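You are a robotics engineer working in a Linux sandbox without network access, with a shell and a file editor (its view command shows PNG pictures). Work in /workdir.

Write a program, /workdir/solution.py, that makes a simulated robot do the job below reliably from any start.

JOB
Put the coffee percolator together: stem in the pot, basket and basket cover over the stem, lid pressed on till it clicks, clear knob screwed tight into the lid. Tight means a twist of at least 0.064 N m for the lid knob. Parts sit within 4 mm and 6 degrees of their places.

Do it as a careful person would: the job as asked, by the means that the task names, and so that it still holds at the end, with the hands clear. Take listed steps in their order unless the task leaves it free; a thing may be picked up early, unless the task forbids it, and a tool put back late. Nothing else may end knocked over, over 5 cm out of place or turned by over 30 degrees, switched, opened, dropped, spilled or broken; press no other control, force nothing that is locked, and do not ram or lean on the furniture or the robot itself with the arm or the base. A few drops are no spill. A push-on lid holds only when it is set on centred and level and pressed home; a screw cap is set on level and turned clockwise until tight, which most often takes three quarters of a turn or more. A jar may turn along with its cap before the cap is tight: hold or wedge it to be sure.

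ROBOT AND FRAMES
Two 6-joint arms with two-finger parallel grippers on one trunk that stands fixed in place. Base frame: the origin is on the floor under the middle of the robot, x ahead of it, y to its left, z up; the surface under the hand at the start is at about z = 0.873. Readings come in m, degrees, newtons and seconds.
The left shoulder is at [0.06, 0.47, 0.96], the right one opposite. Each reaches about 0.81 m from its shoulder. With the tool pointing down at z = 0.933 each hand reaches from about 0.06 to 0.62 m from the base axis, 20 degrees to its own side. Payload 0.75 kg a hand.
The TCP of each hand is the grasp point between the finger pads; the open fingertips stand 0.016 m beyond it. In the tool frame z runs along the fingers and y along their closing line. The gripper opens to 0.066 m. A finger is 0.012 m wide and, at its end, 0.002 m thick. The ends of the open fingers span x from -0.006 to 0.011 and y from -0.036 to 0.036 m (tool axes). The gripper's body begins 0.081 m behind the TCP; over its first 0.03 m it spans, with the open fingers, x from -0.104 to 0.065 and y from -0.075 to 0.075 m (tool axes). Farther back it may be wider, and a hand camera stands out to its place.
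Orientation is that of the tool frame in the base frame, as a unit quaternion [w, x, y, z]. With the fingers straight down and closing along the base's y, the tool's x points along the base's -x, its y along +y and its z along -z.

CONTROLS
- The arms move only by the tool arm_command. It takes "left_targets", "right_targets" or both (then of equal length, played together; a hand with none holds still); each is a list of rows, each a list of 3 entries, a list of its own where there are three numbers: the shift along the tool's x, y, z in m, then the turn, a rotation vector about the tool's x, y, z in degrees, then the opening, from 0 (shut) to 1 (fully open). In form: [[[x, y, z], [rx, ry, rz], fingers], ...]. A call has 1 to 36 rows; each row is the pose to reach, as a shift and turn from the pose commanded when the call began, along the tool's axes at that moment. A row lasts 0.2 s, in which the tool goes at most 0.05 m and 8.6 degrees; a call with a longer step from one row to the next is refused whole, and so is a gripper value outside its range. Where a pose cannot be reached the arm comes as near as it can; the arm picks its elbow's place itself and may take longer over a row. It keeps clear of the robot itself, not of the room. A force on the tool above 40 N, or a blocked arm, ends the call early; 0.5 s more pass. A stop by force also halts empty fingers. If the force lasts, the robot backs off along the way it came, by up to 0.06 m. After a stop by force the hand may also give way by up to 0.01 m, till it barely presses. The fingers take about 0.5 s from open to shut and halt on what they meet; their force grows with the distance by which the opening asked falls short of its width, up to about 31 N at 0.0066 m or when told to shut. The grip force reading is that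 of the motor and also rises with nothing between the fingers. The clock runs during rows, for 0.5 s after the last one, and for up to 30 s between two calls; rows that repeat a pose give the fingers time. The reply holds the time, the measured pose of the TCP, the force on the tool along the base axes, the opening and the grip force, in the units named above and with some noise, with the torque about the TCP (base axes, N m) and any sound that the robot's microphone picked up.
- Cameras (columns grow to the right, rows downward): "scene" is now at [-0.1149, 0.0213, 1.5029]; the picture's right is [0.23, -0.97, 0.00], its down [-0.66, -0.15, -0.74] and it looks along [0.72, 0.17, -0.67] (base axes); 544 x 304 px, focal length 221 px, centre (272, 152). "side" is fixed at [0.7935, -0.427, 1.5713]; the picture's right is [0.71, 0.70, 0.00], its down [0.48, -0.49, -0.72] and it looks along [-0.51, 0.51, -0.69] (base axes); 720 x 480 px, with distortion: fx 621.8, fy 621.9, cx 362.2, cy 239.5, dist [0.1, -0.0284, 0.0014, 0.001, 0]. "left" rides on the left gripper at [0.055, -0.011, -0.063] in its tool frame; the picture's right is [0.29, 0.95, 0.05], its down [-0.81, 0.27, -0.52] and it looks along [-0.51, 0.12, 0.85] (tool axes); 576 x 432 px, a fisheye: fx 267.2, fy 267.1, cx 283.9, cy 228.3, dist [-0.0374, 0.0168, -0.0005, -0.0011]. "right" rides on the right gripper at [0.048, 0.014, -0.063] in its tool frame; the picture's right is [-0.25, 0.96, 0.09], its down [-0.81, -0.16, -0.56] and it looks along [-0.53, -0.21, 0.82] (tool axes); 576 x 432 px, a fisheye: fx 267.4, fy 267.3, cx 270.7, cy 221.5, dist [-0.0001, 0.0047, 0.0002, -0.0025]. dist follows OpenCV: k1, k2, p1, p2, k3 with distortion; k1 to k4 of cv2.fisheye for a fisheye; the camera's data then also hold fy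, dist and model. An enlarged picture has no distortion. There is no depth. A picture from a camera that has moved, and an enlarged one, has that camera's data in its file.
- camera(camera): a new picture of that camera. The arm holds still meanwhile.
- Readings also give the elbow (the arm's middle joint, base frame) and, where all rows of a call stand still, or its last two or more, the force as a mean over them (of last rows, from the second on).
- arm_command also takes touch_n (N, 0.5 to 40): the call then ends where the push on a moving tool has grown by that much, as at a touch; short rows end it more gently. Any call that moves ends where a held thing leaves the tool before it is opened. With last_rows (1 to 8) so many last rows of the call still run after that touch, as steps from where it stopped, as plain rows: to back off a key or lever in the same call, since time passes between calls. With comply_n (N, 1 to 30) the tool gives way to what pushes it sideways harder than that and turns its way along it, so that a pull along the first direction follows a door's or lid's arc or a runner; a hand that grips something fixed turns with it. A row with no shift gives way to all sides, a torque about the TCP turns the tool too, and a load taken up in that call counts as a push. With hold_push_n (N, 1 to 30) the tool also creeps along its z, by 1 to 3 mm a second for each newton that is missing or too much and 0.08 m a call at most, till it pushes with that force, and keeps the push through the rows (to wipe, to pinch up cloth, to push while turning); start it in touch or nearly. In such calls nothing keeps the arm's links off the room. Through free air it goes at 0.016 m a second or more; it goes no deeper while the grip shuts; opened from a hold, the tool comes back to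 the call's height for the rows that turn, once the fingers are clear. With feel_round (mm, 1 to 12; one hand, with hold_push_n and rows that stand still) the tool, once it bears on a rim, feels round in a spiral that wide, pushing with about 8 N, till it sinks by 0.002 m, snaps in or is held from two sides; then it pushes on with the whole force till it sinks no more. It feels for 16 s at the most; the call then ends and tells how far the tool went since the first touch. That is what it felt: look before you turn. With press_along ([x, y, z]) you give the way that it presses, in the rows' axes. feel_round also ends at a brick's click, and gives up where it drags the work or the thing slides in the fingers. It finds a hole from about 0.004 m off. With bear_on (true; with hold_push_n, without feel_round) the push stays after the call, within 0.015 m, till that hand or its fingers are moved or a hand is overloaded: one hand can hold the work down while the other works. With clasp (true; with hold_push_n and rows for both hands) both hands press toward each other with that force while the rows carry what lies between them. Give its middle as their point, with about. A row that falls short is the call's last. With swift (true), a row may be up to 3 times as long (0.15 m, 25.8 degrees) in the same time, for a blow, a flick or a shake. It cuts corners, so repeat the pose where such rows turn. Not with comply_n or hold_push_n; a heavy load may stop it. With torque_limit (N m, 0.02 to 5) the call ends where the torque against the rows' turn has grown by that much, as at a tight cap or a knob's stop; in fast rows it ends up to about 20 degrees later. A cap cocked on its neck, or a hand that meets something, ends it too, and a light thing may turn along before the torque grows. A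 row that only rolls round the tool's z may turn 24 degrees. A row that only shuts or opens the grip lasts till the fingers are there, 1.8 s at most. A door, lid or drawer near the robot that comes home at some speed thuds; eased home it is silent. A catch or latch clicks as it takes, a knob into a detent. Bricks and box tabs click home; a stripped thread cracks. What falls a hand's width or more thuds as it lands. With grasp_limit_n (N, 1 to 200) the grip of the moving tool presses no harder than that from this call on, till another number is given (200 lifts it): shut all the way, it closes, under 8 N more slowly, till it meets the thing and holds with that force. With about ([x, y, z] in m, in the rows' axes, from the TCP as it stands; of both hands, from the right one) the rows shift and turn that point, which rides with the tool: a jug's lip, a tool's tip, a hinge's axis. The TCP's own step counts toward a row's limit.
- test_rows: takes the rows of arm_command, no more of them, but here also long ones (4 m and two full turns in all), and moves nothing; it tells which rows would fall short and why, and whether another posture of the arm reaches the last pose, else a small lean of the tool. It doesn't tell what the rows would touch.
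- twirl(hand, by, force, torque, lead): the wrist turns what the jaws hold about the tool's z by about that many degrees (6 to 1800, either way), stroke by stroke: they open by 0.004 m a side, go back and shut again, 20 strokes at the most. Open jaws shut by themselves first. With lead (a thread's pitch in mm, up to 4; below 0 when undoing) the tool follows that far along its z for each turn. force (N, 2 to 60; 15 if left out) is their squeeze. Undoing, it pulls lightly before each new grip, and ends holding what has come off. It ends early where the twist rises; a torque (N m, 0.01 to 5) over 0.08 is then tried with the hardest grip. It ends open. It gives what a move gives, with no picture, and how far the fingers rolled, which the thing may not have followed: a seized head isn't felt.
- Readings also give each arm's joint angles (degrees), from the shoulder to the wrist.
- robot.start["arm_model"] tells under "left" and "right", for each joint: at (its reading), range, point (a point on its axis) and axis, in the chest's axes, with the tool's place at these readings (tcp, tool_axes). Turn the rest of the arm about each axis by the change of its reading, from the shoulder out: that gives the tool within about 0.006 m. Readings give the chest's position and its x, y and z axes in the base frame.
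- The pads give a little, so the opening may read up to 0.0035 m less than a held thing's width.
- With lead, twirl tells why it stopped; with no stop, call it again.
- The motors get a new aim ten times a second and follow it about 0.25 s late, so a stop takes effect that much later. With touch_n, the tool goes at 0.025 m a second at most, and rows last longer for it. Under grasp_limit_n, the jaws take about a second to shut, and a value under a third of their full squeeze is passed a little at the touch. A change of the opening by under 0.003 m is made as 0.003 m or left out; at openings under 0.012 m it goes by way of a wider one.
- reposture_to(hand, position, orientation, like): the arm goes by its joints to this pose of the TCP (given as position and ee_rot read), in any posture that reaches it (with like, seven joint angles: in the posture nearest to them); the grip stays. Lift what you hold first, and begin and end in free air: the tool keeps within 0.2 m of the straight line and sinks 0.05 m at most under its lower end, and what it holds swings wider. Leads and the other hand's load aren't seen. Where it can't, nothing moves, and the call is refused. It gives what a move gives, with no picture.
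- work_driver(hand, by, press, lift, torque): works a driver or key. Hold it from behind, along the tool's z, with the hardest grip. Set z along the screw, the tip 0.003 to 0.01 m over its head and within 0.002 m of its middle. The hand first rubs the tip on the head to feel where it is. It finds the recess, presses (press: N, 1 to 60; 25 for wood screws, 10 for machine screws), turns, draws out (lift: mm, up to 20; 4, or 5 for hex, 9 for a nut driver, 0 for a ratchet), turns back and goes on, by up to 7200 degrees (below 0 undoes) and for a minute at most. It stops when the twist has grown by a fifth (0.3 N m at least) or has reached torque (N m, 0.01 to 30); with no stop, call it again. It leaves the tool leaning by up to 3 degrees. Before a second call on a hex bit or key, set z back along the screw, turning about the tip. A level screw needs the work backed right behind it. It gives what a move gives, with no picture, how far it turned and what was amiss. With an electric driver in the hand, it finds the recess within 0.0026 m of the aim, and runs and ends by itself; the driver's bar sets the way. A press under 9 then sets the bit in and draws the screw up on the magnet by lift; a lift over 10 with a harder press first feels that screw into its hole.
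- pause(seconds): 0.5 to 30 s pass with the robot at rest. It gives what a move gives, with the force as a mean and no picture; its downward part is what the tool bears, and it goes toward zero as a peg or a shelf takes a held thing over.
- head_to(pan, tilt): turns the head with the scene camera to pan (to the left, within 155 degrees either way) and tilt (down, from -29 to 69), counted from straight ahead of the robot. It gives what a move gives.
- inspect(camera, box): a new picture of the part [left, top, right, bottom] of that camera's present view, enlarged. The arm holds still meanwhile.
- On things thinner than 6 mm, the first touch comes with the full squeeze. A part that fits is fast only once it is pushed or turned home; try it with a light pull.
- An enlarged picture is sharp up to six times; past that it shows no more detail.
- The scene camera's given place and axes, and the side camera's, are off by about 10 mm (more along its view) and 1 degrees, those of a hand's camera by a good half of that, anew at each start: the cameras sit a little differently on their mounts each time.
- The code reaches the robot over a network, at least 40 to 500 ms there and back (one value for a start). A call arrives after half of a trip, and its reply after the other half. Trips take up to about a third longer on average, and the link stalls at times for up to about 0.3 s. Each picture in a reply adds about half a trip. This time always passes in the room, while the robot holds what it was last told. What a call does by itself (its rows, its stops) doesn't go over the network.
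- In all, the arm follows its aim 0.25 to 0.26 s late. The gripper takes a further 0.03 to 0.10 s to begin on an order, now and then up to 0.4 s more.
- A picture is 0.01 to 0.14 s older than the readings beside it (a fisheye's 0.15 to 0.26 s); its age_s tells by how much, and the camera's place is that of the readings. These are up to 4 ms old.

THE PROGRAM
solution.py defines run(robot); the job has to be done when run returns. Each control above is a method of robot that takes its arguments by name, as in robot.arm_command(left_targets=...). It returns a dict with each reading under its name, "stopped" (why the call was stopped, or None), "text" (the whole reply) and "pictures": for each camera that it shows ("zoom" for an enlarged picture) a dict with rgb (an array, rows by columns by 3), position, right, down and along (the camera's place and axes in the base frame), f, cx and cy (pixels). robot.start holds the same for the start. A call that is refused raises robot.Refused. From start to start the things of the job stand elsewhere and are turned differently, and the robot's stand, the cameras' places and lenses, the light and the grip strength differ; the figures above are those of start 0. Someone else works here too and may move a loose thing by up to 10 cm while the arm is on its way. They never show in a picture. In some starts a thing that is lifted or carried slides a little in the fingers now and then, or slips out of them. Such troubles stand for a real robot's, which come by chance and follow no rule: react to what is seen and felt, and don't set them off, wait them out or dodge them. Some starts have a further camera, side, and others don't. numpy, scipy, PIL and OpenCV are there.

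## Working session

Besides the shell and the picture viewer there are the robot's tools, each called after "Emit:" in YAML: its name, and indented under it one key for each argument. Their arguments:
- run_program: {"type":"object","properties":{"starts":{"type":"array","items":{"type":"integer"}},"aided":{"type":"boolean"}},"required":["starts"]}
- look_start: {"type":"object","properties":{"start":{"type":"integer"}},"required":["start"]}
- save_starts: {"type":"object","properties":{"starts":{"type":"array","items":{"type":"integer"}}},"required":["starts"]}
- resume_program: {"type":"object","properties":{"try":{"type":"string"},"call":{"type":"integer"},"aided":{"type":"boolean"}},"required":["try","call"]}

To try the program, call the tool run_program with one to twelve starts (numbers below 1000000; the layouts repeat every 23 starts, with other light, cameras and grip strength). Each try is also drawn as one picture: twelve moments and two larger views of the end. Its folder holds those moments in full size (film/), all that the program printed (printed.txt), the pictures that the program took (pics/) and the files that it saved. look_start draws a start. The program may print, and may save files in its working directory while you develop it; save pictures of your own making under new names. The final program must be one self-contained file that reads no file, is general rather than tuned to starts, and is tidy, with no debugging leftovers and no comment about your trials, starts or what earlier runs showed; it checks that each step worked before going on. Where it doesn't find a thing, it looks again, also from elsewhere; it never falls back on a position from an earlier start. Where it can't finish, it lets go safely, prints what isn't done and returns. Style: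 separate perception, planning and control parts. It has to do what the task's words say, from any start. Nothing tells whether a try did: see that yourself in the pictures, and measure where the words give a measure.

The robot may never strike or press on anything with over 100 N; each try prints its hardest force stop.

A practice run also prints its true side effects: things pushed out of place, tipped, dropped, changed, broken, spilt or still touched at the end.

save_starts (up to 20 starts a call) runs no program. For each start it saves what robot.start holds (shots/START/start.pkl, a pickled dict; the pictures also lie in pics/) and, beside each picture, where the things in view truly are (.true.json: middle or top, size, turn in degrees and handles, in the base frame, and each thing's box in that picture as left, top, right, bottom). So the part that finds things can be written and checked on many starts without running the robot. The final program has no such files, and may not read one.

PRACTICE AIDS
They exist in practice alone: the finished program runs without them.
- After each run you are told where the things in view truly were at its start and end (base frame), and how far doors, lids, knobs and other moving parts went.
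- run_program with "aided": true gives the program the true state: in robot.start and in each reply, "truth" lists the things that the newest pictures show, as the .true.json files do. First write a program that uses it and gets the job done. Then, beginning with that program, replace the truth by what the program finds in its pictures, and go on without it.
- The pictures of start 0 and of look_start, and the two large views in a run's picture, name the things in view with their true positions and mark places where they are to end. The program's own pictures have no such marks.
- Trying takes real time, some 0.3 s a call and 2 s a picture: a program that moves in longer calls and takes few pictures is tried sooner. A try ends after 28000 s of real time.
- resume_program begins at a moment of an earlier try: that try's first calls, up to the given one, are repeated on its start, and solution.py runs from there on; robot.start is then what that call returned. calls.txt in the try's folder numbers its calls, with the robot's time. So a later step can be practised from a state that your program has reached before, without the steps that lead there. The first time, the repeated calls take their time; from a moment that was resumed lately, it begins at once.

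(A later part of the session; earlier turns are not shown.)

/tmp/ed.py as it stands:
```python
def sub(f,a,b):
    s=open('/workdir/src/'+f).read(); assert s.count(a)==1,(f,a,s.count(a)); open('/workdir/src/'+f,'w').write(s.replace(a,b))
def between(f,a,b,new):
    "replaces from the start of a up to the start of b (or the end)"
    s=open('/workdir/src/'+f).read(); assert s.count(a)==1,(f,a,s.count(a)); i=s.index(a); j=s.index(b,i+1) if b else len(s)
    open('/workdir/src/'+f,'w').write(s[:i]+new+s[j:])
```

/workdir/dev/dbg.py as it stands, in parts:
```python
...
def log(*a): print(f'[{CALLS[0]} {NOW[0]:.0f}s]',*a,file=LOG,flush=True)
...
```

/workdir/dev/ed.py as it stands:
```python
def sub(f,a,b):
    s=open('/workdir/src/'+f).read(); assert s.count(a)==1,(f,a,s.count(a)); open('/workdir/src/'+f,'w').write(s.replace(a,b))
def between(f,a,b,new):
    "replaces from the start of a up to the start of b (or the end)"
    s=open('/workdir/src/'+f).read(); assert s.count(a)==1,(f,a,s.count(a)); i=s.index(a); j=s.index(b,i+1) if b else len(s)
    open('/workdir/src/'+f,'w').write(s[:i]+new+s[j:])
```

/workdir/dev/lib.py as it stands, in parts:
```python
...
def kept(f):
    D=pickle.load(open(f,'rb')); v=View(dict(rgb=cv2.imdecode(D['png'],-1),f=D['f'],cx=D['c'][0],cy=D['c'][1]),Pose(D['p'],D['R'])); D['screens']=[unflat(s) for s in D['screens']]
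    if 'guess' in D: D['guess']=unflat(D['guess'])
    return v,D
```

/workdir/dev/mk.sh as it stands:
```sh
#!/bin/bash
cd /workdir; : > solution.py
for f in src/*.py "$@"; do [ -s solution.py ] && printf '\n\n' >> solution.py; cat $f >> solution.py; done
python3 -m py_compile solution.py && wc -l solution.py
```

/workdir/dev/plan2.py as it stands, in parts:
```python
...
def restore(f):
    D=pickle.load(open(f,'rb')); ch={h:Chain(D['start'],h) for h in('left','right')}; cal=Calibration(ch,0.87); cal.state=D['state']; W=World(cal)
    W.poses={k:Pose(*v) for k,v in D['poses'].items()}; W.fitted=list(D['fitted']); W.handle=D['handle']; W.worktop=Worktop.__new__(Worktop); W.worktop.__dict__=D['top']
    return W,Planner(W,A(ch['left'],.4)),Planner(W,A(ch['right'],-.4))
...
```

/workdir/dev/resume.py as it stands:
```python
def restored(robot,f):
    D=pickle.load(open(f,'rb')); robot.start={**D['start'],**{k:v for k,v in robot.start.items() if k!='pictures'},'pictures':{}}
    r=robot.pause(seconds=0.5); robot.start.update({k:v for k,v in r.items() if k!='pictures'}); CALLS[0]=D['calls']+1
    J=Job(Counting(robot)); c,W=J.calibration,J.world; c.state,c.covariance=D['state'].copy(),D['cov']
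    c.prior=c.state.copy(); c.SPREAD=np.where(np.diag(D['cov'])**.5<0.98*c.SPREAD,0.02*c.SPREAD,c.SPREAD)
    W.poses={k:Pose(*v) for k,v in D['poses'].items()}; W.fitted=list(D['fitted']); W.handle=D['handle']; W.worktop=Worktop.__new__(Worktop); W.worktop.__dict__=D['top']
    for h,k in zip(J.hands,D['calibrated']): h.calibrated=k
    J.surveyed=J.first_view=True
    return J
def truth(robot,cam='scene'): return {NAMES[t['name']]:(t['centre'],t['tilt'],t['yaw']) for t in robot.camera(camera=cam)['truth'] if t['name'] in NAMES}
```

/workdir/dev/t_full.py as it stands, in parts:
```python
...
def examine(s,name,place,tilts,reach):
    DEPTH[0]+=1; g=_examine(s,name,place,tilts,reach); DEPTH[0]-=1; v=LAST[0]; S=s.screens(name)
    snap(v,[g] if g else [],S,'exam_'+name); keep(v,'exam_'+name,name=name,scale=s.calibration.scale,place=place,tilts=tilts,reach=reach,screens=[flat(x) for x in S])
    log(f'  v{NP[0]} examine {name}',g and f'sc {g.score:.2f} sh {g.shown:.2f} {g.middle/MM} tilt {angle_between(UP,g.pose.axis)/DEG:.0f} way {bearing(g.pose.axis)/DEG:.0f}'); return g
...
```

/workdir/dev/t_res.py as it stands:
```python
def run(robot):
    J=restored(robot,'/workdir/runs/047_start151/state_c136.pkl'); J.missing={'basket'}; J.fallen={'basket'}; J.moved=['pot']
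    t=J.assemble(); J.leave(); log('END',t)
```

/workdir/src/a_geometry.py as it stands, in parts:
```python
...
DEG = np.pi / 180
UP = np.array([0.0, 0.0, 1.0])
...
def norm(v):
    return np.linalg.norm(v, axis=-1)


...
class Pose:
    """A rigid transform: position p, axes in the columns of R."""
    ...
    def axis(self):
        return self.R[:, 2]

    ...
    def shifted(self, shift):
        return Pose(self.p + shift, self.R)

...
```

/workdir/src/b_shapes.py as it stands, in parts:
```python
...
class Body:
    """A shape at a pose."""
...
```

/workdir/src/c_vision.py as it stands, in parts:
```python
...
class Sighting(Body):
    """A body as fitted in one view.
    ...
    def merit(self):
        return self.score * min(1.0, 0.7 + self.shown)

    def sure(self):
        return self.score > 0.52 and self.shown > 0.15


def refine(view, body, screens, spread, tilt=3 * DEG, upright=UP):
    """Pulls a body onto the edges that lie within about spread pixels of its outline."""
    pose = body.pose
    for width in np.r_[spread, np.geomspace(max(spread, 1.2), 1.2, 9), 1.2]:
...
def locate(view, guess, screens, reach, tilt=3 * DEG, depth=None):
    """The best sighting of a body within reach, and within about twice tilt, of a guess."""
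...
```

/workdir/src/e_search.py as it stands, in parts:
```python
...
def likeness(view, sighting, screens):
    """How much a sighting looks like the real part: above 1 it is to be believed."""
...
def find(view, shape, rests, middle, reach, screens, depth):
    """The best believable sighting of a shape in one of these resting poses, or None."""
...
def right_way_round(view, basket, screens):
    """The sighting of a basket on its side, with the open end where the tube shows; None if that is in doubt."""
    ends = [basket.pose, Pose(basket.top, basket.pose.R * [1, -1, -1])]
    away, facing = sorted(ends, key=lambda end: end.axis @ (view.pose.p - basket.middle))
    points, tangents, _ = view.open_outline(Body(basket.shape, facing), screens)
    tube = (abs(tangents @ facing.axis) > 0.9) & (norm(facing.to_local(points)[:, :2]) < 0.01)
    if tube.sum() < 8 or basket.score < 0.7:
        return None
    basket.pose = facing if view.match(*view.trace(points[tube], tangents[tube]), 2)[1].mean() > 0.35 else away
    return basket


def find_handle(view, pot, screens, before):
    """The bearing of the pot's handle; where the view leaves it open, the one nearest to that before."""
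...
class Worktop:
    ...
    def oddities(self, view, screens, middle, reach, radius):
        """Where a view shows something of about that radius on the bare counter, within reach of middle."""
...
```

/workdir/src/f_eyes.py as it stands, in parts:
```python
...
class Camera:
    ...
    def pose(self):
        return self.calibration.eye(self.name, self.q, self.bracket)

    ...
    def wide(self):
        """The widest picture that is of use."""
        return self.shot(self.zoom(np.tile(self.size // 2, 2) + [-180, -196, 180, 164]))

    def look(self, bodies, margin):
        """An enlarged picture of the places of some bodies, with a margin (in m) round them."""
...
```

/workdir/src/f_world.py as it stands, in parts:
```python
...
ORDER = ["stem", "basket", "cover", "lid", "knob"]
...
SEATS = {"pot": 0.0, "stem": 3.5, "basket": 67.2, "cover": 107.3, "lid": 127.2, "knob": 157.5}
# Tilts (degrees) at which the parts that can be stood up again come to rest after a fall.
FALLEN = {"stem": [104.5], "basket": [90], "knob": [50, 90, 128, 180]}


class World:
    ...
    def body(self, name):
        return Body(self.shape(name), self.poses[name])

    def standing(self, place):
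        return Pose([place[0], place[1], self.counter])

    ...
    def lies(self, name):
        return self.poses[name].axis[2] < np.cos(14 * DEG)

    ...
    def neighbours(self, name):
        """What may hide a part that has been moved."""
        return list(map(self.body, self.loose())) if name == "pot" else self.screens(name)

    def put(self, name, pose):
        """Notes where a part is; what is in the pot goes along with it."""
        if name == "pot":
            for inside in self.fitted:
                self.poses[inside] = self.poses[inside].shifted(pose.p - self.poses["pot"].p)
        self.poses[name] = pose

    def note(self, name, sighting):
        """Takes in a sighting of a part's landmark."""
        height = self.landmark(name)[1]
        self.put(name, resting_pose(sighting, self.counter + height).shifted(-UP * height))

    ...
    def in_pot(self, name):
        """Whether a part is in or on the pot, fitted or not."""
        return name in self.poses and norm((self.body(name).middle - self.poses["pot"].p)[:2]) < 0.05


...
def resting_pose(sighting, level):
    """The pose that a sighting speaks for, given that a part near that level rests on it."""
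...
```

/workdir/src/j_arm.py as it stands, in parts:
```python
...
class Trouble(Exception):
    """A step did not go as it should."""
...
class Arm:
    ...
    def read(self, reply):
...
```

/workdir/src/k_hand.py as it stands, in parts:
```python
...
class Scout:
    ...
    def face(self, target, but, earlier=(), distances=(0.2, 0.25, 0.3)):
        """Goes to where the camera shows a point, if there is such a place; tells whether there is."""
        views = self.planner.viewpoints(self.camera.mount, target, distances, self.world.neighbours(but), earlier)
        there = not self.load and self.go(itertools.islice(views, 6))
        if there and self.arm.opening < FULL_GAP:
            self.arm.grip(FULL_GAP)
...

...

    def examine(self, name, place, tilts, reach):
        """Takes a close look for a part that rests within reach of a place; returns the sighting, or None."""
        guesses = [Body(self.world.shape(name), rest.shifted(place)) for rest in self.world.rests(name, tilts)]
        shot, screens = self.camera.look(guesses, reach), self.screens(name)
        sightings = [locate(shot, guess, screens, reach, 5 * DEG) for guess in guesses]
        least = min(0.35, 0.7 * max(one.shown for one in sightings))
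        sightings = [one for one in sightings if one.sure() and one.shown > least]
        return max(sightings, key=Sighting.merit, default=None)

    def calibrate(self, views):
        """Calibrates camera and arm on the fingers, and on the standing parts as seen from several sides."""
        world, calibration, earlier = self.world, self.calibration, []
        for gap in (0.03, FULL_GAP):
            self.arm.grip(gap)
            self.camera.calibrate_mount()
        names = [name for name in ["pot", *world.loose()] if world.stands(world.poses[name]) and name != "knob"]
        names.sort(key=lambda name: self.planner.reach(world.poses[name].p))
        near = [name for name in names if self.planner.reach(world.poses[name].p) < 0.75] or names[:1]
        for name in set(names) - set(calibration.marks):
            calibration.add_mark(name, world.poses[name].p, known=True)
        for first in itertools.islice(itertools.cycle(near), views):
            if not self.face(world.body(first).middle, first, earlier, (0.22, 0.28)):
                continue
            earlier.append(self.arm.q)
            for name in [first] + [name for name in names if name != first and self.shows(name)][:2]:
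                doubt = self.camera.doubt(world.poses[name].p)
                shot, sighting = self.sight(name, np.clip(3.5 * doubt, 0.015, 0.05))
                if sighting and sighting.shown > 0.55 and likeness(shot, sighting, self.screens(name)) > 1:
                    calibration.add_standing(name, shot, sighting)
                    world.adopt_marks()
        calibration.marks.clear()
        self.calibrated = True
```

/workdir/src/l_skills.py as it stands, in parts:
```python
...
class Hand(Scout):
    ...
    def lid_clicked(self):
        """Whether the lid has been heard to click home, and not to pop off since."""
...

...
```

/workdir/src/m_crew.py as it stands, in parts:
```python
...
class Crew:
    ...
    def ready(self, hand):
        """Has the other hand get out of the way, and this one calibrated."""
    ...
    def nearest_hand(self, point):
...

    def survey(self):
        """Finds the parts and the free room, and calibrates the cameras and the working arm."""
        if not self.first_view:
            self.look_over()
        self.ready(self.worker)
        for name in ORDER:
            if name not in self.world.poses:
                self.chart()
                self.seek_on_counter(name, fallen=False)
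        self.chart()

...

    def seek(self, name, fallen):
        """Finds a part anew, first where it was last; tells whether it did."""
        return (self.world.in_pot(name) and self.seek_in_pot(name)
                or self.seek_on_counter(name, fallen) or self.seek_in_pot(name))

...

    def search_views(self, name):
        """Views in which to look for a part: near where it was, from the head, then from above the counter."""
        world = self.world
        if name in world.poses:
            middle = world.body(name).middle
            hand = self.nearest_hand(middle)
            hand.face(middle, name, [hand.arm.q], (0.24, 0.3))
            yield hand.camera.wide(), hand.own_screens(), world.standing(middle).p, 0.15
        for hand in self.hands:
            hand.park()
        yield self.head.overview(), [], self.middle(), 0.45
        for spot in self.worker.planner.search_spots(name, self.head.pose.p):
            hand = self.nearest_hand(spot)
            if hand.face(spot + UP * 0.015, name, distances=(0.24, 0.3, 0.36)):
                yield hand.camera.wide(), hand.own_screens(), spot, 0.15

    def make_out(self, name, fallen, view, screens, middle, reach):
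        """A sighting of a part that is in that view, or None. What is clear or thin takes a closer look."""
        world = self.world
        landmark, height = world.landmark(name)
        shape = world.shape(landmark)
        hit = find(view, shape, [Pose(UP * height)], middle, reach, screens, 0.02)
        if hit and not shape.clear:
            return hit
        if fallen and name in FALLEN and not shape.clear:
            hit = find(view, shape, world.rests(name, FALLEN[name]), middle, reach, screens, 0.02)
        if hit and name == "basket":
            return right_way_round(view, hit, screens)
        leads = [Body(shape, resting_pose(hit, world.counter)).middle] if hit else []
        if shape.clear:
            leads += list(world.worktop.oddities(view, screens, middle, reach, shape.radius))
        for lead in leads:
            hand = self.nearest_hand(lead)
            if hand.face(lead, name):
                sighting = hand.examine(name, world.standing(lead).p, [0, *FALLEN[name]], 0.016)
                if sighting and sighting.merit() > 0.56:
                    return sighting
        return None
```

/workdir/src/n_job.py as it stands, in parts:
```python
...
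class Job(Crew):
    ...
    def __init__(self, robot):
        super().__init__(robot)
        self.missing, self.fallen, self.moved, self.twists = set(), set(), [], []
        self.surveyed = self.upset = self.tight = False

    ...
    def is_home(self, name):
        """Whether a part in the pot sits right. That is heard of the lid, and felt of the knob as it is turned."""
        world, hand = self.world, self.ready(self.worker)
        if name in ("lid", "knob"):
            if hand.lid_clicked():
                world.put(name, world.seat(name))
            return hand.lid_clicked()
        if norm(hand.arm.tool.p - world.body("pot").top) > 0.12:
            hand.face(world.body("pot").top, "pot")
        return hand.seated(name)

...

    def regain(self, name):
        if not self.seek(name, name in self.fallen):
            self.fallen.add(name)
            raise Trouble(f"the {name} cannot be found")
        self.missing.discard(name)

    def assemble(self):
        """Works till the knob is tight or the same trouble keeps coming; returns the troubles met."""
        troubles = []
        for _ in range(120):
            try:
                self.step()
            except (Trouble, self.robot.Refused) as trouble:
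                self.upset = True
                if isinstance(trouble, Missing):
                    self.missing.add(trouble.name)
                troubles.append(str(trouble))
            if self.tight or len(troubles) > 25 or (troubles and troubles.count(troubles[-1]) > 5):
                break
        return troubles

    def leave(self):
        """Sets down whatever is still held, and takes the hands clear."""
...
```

View /workdir/view/tmp.jpg

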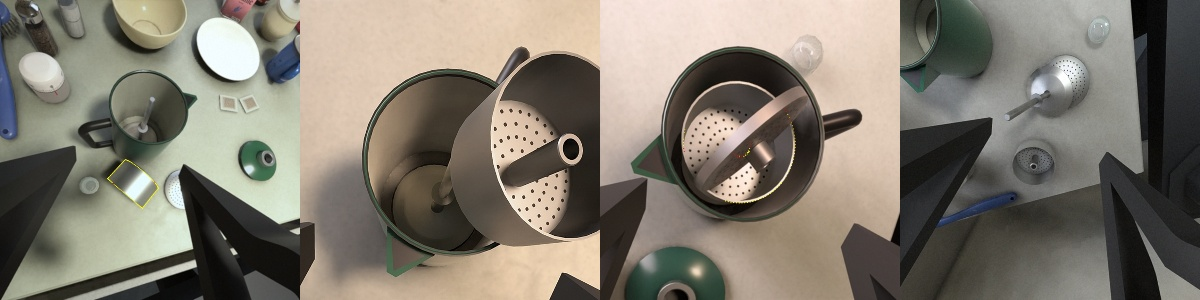

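```bash
cd /workdir && grep -h "examine stem sc" runs/0[2-5]*/log.txt | sed 's/.*examine stem //' | awk '{printf "%s/%s ",$2,$4}'; echo; cd dev && python3 - <<'EOF'
from ed import *
sub('f_world.py','''FALLEN = {"stem": [104.5], "basket": [90], "knob": [50, 90, 128, 180]}
''','''FALLEN = {"stem": [104.5], "basket": [90], "cover": [], "lid": [], "knob": [50, 90, 128, 180]}
# Tilts at which a part is sought that may lean on something.
LEANS = [10, 20, 30]
''')
sub('f_world.py','# Tilts (degrees) at which the parts that can be stood up again come to rest after a fall.','# Tilts (degrees) at which the parts come to rest after a fall, and from which they can be stood up again.')
between('k_hand.py','    def examine(','    def calibrate(','''    def examine(self, name, place, tilts, reach):
        """Takes a picture of a part that may rest within reach of a place; returns it with the sighting."""
        guesses = [Body(self.world.shape(name), rest.shifted(place)) for rest in self.world.rests(name, tilts)]
        shot, screens = self.camera.look(guesses, reach), self.screens(name)
        sightings = [locate(shot, guess, screens, reach, 5 * DEG) for guess in guesses]
        least = min(0.35, 0.7 * max(one.shown for one in sightings))
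        return shot, max((one for one in sightings if one.shown >= least), key=Sighting.merit)

    def identify(self, name, lead, tilts):
        """Goes for a close look at a place on the counter; returns the sighting if that part is there."""
        earlier = []
        while len(earlier) < 4 and self.face(lead, name, earlier):
            shot, sighting = self.examine(name, self.world.standing(lead).p, tilts, 0.016)
            if not sighting.unmistakable():
                return None
            if name == "basket" and sighting.pose.axis[2] < 0.5:
                sighting = right_way_round(shot, sighting, self.screens(name))
            if sighting:
                return sighting
            earlier.append(self.arm.q)
        return None

''')
sub('c_vision.py','''        return self.score > 0.52 and self.shown > 0.15
''','''        return self.score > 0.52 and self.shown > 0.15

    def unmistakable(self):
        """Whether it is to be believed even as the best of many guesses."""
        return self.sure() and (self.merit() > 0.56 if self.shape.clear else self.score > 0.65)
''')
sub('e_search.py','    if tube.sum() < 8 or basket.score < 0.7:\n','    if tube.sum() < 8:\n')
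between('m_crew.py','    def seek(self','    def search_views','''    def seek(self, name, thorough):
        """Finds a part anew, first where it was last; tells whether it did."""
        return (self.world.in_pot(name) and self.seek_in_pot(name)
                or self.seek_on_counter(name, thorough) or self.seek_in_pot(name))

    def seek_in_pot(self, name):
        """Looks in and on the pot from two sides. A knob lost over the pot is left to be felt for in the lid."""
        world, hand, earlier = self.world, self.ready(self.worker), []
        rim, seat = world.body("pot").top, world.seat(name).p
        while name not in ("pot", "knob") and len(earlier) < 2:
            earlier.append(hand.arm.q)
            if not hand.face(rim, "pot", earlier):
                continue
            rests = world.rests(name, [0, *LEANS])
            perched = find(hand.camera.wide(), world.shape(name), rests, rim, 0.05, hand.screens(name), 0.02)
            inside = hand.examine(name, seat + UP * 0.01, [0, *LEANS], 0.03)[1]
            sighting = max(perched or inside, inside, key=Sighting.merit)
            if sighting.unmistakable() and sighting.pose.p[2] > seat[2] - (0.03 if name == "stem" else 0.008):
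                world.put(name, sighting.pose)
                return True
        return name == "knob" and world.in_pot(name)

    def seek_on_counter(self, name, thorough):
        world = self.world
        for view, screens, middle, reach in self.search_views(name):
            screens = screens + world.neighbours(name)
            if sighting := next(filter(None, self.make_out(name, thorough, view, screens, middle, reach)), None):
                world.note(name, sighting)
                if name == "pot":
                    world.handle = find_handle(view, world.body("pot"), screens, world.handle)
                return True
        return False

''')
between('m_crew.py','    def make_out(',None,'''    def make_out(self, name, thorough, view, screens, middle, reach):
        """Follows up what may be that part in a view, and yields a sighting or None for each lead.

        A thorough search, as for anything clear, is also for a fallen part, and takes a close look at each lead.
        """
        world = self.world
        landmark, height = world.landmark(name)
        shape = world.shape(landmark)
        if name == "pot" or not (thorough or shape.clear):
            yield find(view, shape, [Pose(UP * height)], middle, reach, screens, 0.02)
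            return
        for tilts in [[0]] if shape.clear else [[0], FALLEN[name], LEANS]:
            hit = find(view, shape, world.rests(name, tilts), middle, reach, screens, 0.02)
            leads = [Body(shape, resting_pose(hit, world.counter)).middle] if hit else []
            if shape.clear:
                leads += list(world.worktop.oddities(view, screens, middle, reach, shape.radius))
            for lead in leads:
                yield self.nearest_hand(lead).identify(name, lead, sorted({0, *tilts, *FALLEN[name]}))
''')
sub('m_crew.py','self.seek_on_counter(name, fallen=False)','self.seek_on_counter(name, thorough=False)')
s=open('/workdir/src/n_job.py').read().replace('self.fallen','self.elusive'); open('/workdir/src/n_job.py','w').write(s)
between('n_job.py','    def regain(','    def assemble','''    def regain(self, name):
        """Seeks a part; thoroughly if it may have fallen, or has been sought before."""
        found = self.seek(name, thorough=name in self.elusive)
        self.elusive.add(name)
        if not found:
            raise Trouble(f"the {name} cannot be found")
        self.missing.discard(name)

''')
sub('n_job.py','''            return hand.lid_clicked()
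        if norm(''','''            return hand.lid_clicked()
        if world.lies(name) or norm(world.poses[name].p - world.seat(name).p) > 0.025:
            return False
        if norm(''')
EOF
sed -i 's/J.fallen/J.elusive/' t_res.py; sed -i 's/g=_examine(s,name,place,tilts,reach); DEPTH\[0\]-=1; v=LAST\[0\];/v,g=_examine(s,name,place,tilts,reach); DEPTH[0]-=1;/; s/way {bearing(g.pose.axis)\/DEG:.0f}'"'"'); return g/way {bearing(g.pose.axis)\/DEG:.0f}'"'"'); return v,g/' t_full.py; grep -n "return v,g" t_full.py | cut -c1-40
cat > lb3.py <<'EOF'
from plan2 import *
for run,pat,name,tilts in (('142','find_stem','stem',LEANS),('152','exam_basket','basket',[0]+LEANS),('144','exam_cover','cover',[0]+LEANS),('145','exam_basket','basket',[0]+LEANS)):
    F=sorted(glob.glob(f'/workdir/runs/050_start{run}/v*{pat}.pkl'))[:2]; W,L,R=restore(sorted(glob.glob(f'/workdir/runs/050_start{run}/state_c*'))[-1])
    for f in F:
        v,D=kept(f); t=time.time(); mid,reach=(D['middle'],D['reach']) if 'middle' in D else (W.body('pot').top,0.05)
        g=find(v,W.shape(name),W.rests(name,tilts),mid,reach,D['screens'],0.02)
        print(run,f[-20:],g and (g.middle,g.pose.axis,'%.2f %.2f'%(g.score,likeness(v,g,D['screens']))),round(time.time()-t,1))
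EOF
python3 lb3.py; awk 'length>115{print FILENAME":"FNR": "length}' ../src/*.py; for s in 142 145 152; do ls ../runs/050_start$s/ | grep state_c | tr '\n' ' '; echo; done
```

```text
0.53/0.68 0.60/0.89 0.57/1.00 0.62/0.81 0.70/0.66 0.58/0.81 0.62/0.95 0.58/0.98 0.66/0.94 0.54/0.55 0.58/0.96 0.60/0.96 0.52/1.00 0.60/0.97 0.55/0.67 0.85/1.00 0.89/1.00 0.64/0.70 0.74/0.60 0.91/1.00 0.81/0.72 0.55/0.49 0.52/0.50 0.64/0.40 
22:    log(f'  v{NP[0]} examine {name}',
142 2/v024_find_stem.pkl (array([0.42 , 0.188, 0.958]), array([0.289, 0.037, 0.957]), '0.76 1.14') 12.1
142 2/v025_find_stem.pkl (array([0.42 , 0.188, 0.958]), array([0.289, 0.037, 0.957]), '0.76 1.14') 11.0
152 v034_exam_basket.pkl (array([0.434, 0.091, 1.037]), array([-0.193, -0.144,  0.971]), '0.93 1.58') 4.6
152 v035_exam_basket.pkl (array([0.434, 0.091, 1.037]), array([-0.193, -0.144,  0.971]), '0.86 1.47') 4.6
144 /v060_exam_cover.pkl (array([0.469, 0.162, 1.037]), array([0.157, 0.489, 0.858]), '0.62 1.08') 3.7
144 /v065_exam_cover.pkl None 3.6
145 v031_exam_basket.pkl None 4.7
145 v032_exam_basket.pkl None 4.7
state_c044.pkl state_c059.pkl state_c115.pkl 
state_c044.pkl state_c056.pkl state_c086.pkl state_c088.pkl state_c102.pkl state_c112.pkl state_c116.pkl state_c128.pkl state_c132.pkl state_c135.pkl state_c139.pkl state_c142.pkl state_c147.pkl state_c150.pkl state_c164.pkl state_c181.pkl state_c185.pkl state_c193.pkl 
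state_c042.pkl state_c056.pkl state_c084.pkl state_c086.pkl state_c104.pkl state_c113.pkl state_c117.pkl state_c120.pkl state_c124.pkl state_c127.pkl state_c131.pkl state_c134.pkl state_c138.pkl state_c142.pkl state_c146.pkl state_c164.pkl 
```

```bash
cd /workdir && cat > dev/t_res.py <<'EOF'
def run(robot):
    t0,f,n=min([(119,'050_start142/state_c059','stem'),(224,'050_start145/state_c102','basket'),(218,'050_start152/state_c104','basket')],key=lambda c:abs(c[0]-robot.start['time']))
    J=restored(robot,f'/workdir/runs/{f}.pkl'); J.missing={n}; J.elusive={n}; J.moved=['pot']; log(f)
    st=J.step
    def step():
        st(); J.tight=n in J.world.fitted
    J.step=step; t=J.assemble(); J.leave(); log('END',t)
EOF
dev/mk.sh dev/dbg.py dev/t_full.py dev/resume.py dev/t_res.py
```

```text
2615 solution.py
```

Emit:
resume_program:
  try: "050_start142"
  call: 59

```text
start 142: the program ran to its end; ended at 262 s after 58 calls; force stops 0; side effects: none; picture: runs/051_start142/film.png
truly, at the start (base frame, m): percolator pot middle [0.513, 0.063, 0.941], turned -94.0 degrees; percolator stem middle [0.324, 0.269, 0.945], turned 164.0 degrees; percolator basket middle [0.456, 0.29, 0.896], turned -93.0 degrees; basket cover middle [0.37, 0.173, 0.884], turned -68.0 degrees; percolator lid middle [0.382, -0.037, 0.89], turned 97.0 degrees; lid knob middle [0.307, 0.115, 0.888], turned -174.0 degrees; dial middle [0.609, 0.268, 0.922], turned to 0.0 degrees (shut 0.0, open 355.0); tea bag middle [0.582, -0.113, 0.877]; kitchen timer middle [0.609, 0.268, 0.891], turned -82.0 degrees; tea bag middle [0.582, -0.178, 0.877]; enamel mug middle [0.571, -0.268, 0.912], turned 158.0 degrees; utensil drawer middle [0.434, 0.053, 0.744], slid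 to 0.0 (shut 0.0, open 0.36)
truly, at the end (base frame, m): percolator pot middle [0.513, 0.063, 0.941], turned -94.0 degrees; percolator stem middle [0.515, 0.076, 0.949], turned -28.0 degrees; percolator basket middle [0.456, 0.29, 0.896], turned -93.0 degrees; basket cover middle [0.37, 0.173, 0.884], turned -68.0 degrees; percolator lid middle [0.382, -0.037, 0.89], turned 97.0 degrees; lid knob middle [0.307, 0.115, 0.888], turned -174.0 degrees; enamel mug middle [0.571, -0.268, 0.912], turned 158.0 degrees; dial middle [0.609, 0.268, 0.922], turned to 0.0 degrees (shut 0.0, open 355.0); kitchen timer middle [0.609, 0.268, 0.891], turned -82.0 degrees; enamel mug middle [0.638, -0.42, 0.912], turned -127.0 degrees
truly, parts that move: dial turns from 0 (shut) to 355 (open) degrees: 0 at the start, 0 to 0 on the way, 0 at the end; utensil drawer slides from 0 (shut) to 360 (open) mm: 0 at the start, 0 to 0 on the way, 0 at the end
```

Emit:
resume_program:
  try: "050_start145"
  call: 102

```text
start 145: the program ran to its end; ended at 428 s after 62 calls; force stops 0; side effects: none; picture: runs/052_start145/film.png
truly, at the start (base frame, m): percolator pot middle [0.594, 0.05, 0.936], turned 95.0 degrees; percolator stem middle [0.38, 0.285, 0.94], turned 175.0 degrees; percolator basket middle [0.515, 0.287, 0.89], turned 92.0 degrees; basket cover middle [0.412, 0.024, 0.877], turned -62.0 degrees; percolator lid middle [0.433, -0.188, 0.884], turned -14.0 degrees; lid knob middle [0.464, 0.205, 0.881], turned 10.0 degrees; tea strainer middle [0.343, -0.152, 0.73], turned -84.0 degrees; wooden spoon middle [0.335, 0.15, 0.714], turned -92.0 degrees; tea bag middle [0.594, -0.16, 0.87]; dial middle [0.671, 0.24, 0.915], turned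 to 0.0 degrees (shut 0.0, open 355.0); tea bag middle [0.586, -0.225, 0.87]; utensil drawer middle [0.415, 0.026, 0.737], slid to 0.0528 (shut 0.0, open 0.36); kitchen timer middle [0.671, 0.24, 0.884], turned -69.0 degrees
truly, at the end (base frame, m): percolator pot middle [0.533, 0.108, 0.936], turned 96.0 degrees; percolator stem middle [0.536, 0.094, 0.944], turned 64.0 degrees; percolator basket middle [0.536, 0.095, 0.959], turned 53.0 degrees; basket cover middle [0.412, 0.024, 0.877], turned -62.0 degrees; percolator lid middle [0.433, -0.188, 0.884], turned -14.0 degrees; lid knob middle [0.464, 0.205, 0.881], turned 10.0 degrees; enamel mug middle [0.619, -0.517, 0.906], turned -133.0 degrees; tea bag middle [0.586, -0.225, 0.87]
truly, parts that move: dial turns from 0 (shut) to 355 (open) degrees: 0 at the start, 0 to 0 on the way, 0 at the end; utensil drawer slides from 0 (shut) to 360 (open) mm: 52.8 at the start, 52.8 to 52.8 on the way, 52.8 at the end
```

Emit:
resume_program:
  try: "050_start152"
  call: 104

```text
start 152: the program ran to its end; ended at 353 s after 61 calls; force stops 0; side effects: none; picture: runs/053_start152/film.png
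truly, at the start (base frame, m): percolator pot middle [0.539, 0.056, 0.943], turned -81.0 degrees; percolator stem middle [0.288, 0.31, 0.947], turned -164.0 degrees; percolator basket middle [0.409, 0.313, 0.897], turned -50.0 degrees; basket cover middle [0.312, 0.177, 0.884], turned -46.0 degrees; percolator lid middle [0.398, -0.025, 0.891], turned -136.0 degrees; lid knob middle [0.401, 0.226, 0.889], turned -34.0 degrees; dial middle [0.551, 0.299, 0.922], turned to 0.0 degrees (shut 0.0, open 355.0); kitchen timer middle [0.551, 0.299, 0.892], turned -47.0 degrees; tea bag middle [0.606, -0.07, 0.878]; tea bag middle [0.613, -0.134, 0.878]; utensil drawer middle [0.44, 0.078, 0.745], slid to 0.0 (shut 0.0, open 0.36); pepper shaker middle [0.621, 0.343, 0.919], turned -94.0 degrees
truly, at the end (base frame, m): percolator pot middle [0.47, 0.093, 0.943], turned -81.0 degrees; percolator stem middle [0.468, 0.104, 0.951], turned -115.0 degrees; percolator basket middle [0.468, 0.104, 0.965], turned -104.0 degrees; basket cover middle [0.312, 0.177, 0.884], turned -46.0 degrees; percolator lid middle [0.398, -0.025, 0.891], turned -136.0 degrees; lid knob middle [0.401, 0.226, 0.889], turned -34.0 degrees; dial middle [0.551, 0.299, 0.922], turned to 0.0 degrees (shut 0.0, open 355.0); kitchen timer middle [0.551, 0.299, 0.892], turned -47.0 degrees; pepper shaker middle [0.621, 0.343, 0.919], turned -94.0 degrees; dish brush middle [0.62, 0.424, 0.895], turned 7.0 degrees
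truly, parts that move: dial turns from 0 (shut) to 355 (open) degrees: 0 at the start, 0 to 0 on the way, 0 at the end; utensil drawer slides from 0 (shut) to 360 (open) mm: 0 at the start, 0 to 0 on the way, 0 at the end
```

```bash
cd /workdir && for d in runs/05[123]*; do echo "== $d"; grep -vE "FACE|fingers|settle|None$|RECOVER|v[0-9]+ (pot|lid|cover) " $d/log.txt | cut -c1-125 | head -22; done
```

```text
== runs/051_start142
[63 0s] 050_start142/state_c059
[63 0s] SEEK  stem
[66 128s]   v3 find stem left rests 38 lk 1.16 [398.8 185.1 885.5] 0.95
[68 153s]   v4 examine stem sc 0.74 sh 1.00 [420.9 188.1 952.9] tilt 18 way 9
[68 153s] RELOCATE  stem [515.9  81.9 873.6]
[68 153s] TAKE left stem
[70 180s]   v5 stem sc 0.77 sh 0.82 lk 1.40 r15 d [-0.1  0.2  0. ] tilt [17.7  2.5]
[75 188s]   took gap 6.2 pitch 15 q [34.8 23.1 66.7  5.5 89.4 32.9]
[77 189s]   v6 stem sc 0.78 sh 0.73 lk 1.38 r8 d [-0.1  0.3 -0.1] tilt [18.   2.7]
[77 189s] SET_DOWN left [340.  284.  873.6]
[79 193s]   v7 stem sc 0.76 sh 0.73 lk 1.33 r8 d [-0.1  0.3 -0.4] tilt [-0.3  0.2]
[80 196s] LET_GO left
[83 200s]   v8 stem sc 0.75 sh 0.75 lk 1.35 r15 d [-0.4  0.5  0.1] tilt [0.1 0.1]
[83 200s] TAKE left stem
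[85 206s]   v9 stem sc 0.73 sh 0.30 lk 0.00 r15 d [-0.5 -0.5  0.1] tilt [0.  0.5]
[91 215s]   took gap 6.1 pitch 45 q [ 55.2  10.4  98.5 -35.4  97.2 127.5]
[93 216s]   v10 stem sc 0.72 sh 0.32 lk 0.00 r8 d [ 0.9 -3.6  0.9] tilt [0.1 2.9]
[93 216s] SET_IN left stem
[95 223s]   aim [  0.    0.  134.4] potz 0.3
[96 223s]   v12 stem sc 0.79 sh 0.32 lk 0.00 r8 d [ 2.9 -0.4 -0.1] tilt [-2.3  0.4]
[98 228s]   v13 stem sc 0.81 sh 0.33 lk 0.00 r8 d [ 0.5 -0.2 -0.1] tilt [-0.3  0.1]
[110 246s]   lower True miss [-0.4 -0.3 -0.3] depth 130.9 q [ 46.9  21.8  80.9 -28.8  37.2  43.3]
== runs/052_start145
[106 0s] 050_start145/state_c102
[106 0s] SEEK  basket
[106 0s] SEEK_IN_POT  basket
[110 236s]   v2 examine basket sc 0.43 sh 0.99 [ 525.5  119.9 1012.9] tilt 3 way 172
[115 273s]   v4 examine basket sc 0.42 sh 0.99 [ 510.5  109.1 1013.9] tilt 2 way 71
[118 302s]   v5 find basket left rests 1 lk 1.08 [530.4  99.7 839.1] 1.00
[118 302s]   face False
[118 302s]   v6 find basket left rests 37 lk 1.35 [456.5 113.6 905.6] 0.00
[120 316s]   v7 examine basket sc 0.89 sh 1.00 [442.  133.7 905.5] tilt 90 way -54
[123 332s]   v8 examine basket sc 0.87 sh 1.00 [443.1 132.1 905.4] tilt 90 way 126
[123 332s] RELOCATE  basket [530.6  99.1 866.7]
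[123 332s] TAKE left basket
[125 349s]   v9 basket sc 0.79 sh 0.78 lk 1.40 r15 d [-0.5  0.8 -0.7] tilt [-34.2  46. ]
[130 357s]   took gap 12.6 pitch -30 q [  34.6   13.5  125.3  136.3   22.6 -149.6]
[132 359s]   v10 basket sc 0.85 sh 0.68 lk 1.47 r8 d [-0.3 -0.7  0.4] tilt [-34.6  45.6]
[132 359s] SET_DOWN left [396.  140.  865.9]
[135 369s]   v11 basket sc 0.88 sh 0.68 lk 1.50 r8 d [-0.1 -0.1 -0.3] tilt [-0.1 -0. ]
[136 372s] LET_GO left
[139 376s]   v12 basket sc 0.88 sh 0.74 lk 1.53 r15 d [ 0.5  0.5 -0.2] tilt [-0.1 -0.1]
[139 376s] TAKE left basket
[141 383s]   v13 basket sc 0.82 sh 1.00 lk 1.43 r15 d [-0.  -0.5  0.1] tilt [-0.1 -0. ]
[145 390s]   took gap 12.6 pitch 35 q [ 31.3  19.6  99.6  41.9  53.2 -93.6]
== runs/053_start152
[108 0s] 050_start152/state_c104
[108 0s] SEEK  basket
[108 0s] SEEK_IN_POT  basket
[111 229s]   v1 find basket left rests 39 lk 1.38 [ 438.2   94.3 1014.9] 0.97
[112 229s]   v2 examine basket sc 0.43 sh 1.00 [ 468.3  120.8 1027.4] tilt 23 way 145
[112 229s] RELOCATE  basket [467.6 110.3 874.6]
[112 229s] TAKE left basket
[114 258s]   v3 basket sc 0.90 sh 0.95 lk 1.54 r15 d [ 0.8 -0.2  0.1] tilt [-11.   -8.4]
[120 269s]   took gap 11.9 pitch 25 q [ 58.8  23.5  64.9 -34.5  77.1  59.6]
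[122 270s]   v4 basket sc 0.91 sh 0.70 lk 1.55 r8 d [-0.2  0.3  0.3] tilt [-10.8  -8.3]
[122 270s] SET_DOWN left [428.  308.  874.4]
[124 278s]   v5 basket sc 0.87 sh 0.71 lk 1.53 r8 d [-0.1 -0.2 -0.4] tilt [0.1 0.2]
[125 280s] LET_GO left
[128 285s]   v6 basket sc 0.83 sh 0.92 lk 1.45 r15 d [ 0.1 -0.2 -0. ] tilt [0.2 0. ]
[128 285s] TAKE left basket
[130 288s]   v7 basket sc 0.81 sh 0.93 lk 1.43 r15 d [-0.2  0.4 -0.1] tilt [0.2 0. ]
[136 299s]   took gap 11.9 pitch 20 q [ 30.2   4.2 114.7 -17.3  44.8  52.6]
[138 301s]   v8 basket sc 0.88 sh 0.69 lk 1.53 r8 d [0.7 0.7 1.4] tilt [-0.1  0.2]
[138 301s] SET_IN left basket
[141 308s]   v10 stem sc 0.77 sh 0.33 lk 0.00 r5 d [-0.2 -0.7  0.6] tilt [0.1 0. ]
[141 308s]   aim [  0.1  -0.5 147.5] potz -0.0
[142 308s]   v11 basket sc 0.90 sh 0.70 lk 1.55 r8 d [-0.1  0.  -0.2] tilt [-0.3  0.1]
```

```bash
cd /workdir/dev && python3 - <<'EOF'
from ed import *
sub('f_world.py','            for inside in self.fitted:\n','            for inside in filter(self.in_pot, ORDER):\n')
EOF
cd .. && dev/mk.sh dev/dbg.py dev/t_full.py && cp -r src snap/src_054 && python3 -m pyflakes solution.py 2>/dev/null | head
```

```text
2594 solution.py
```

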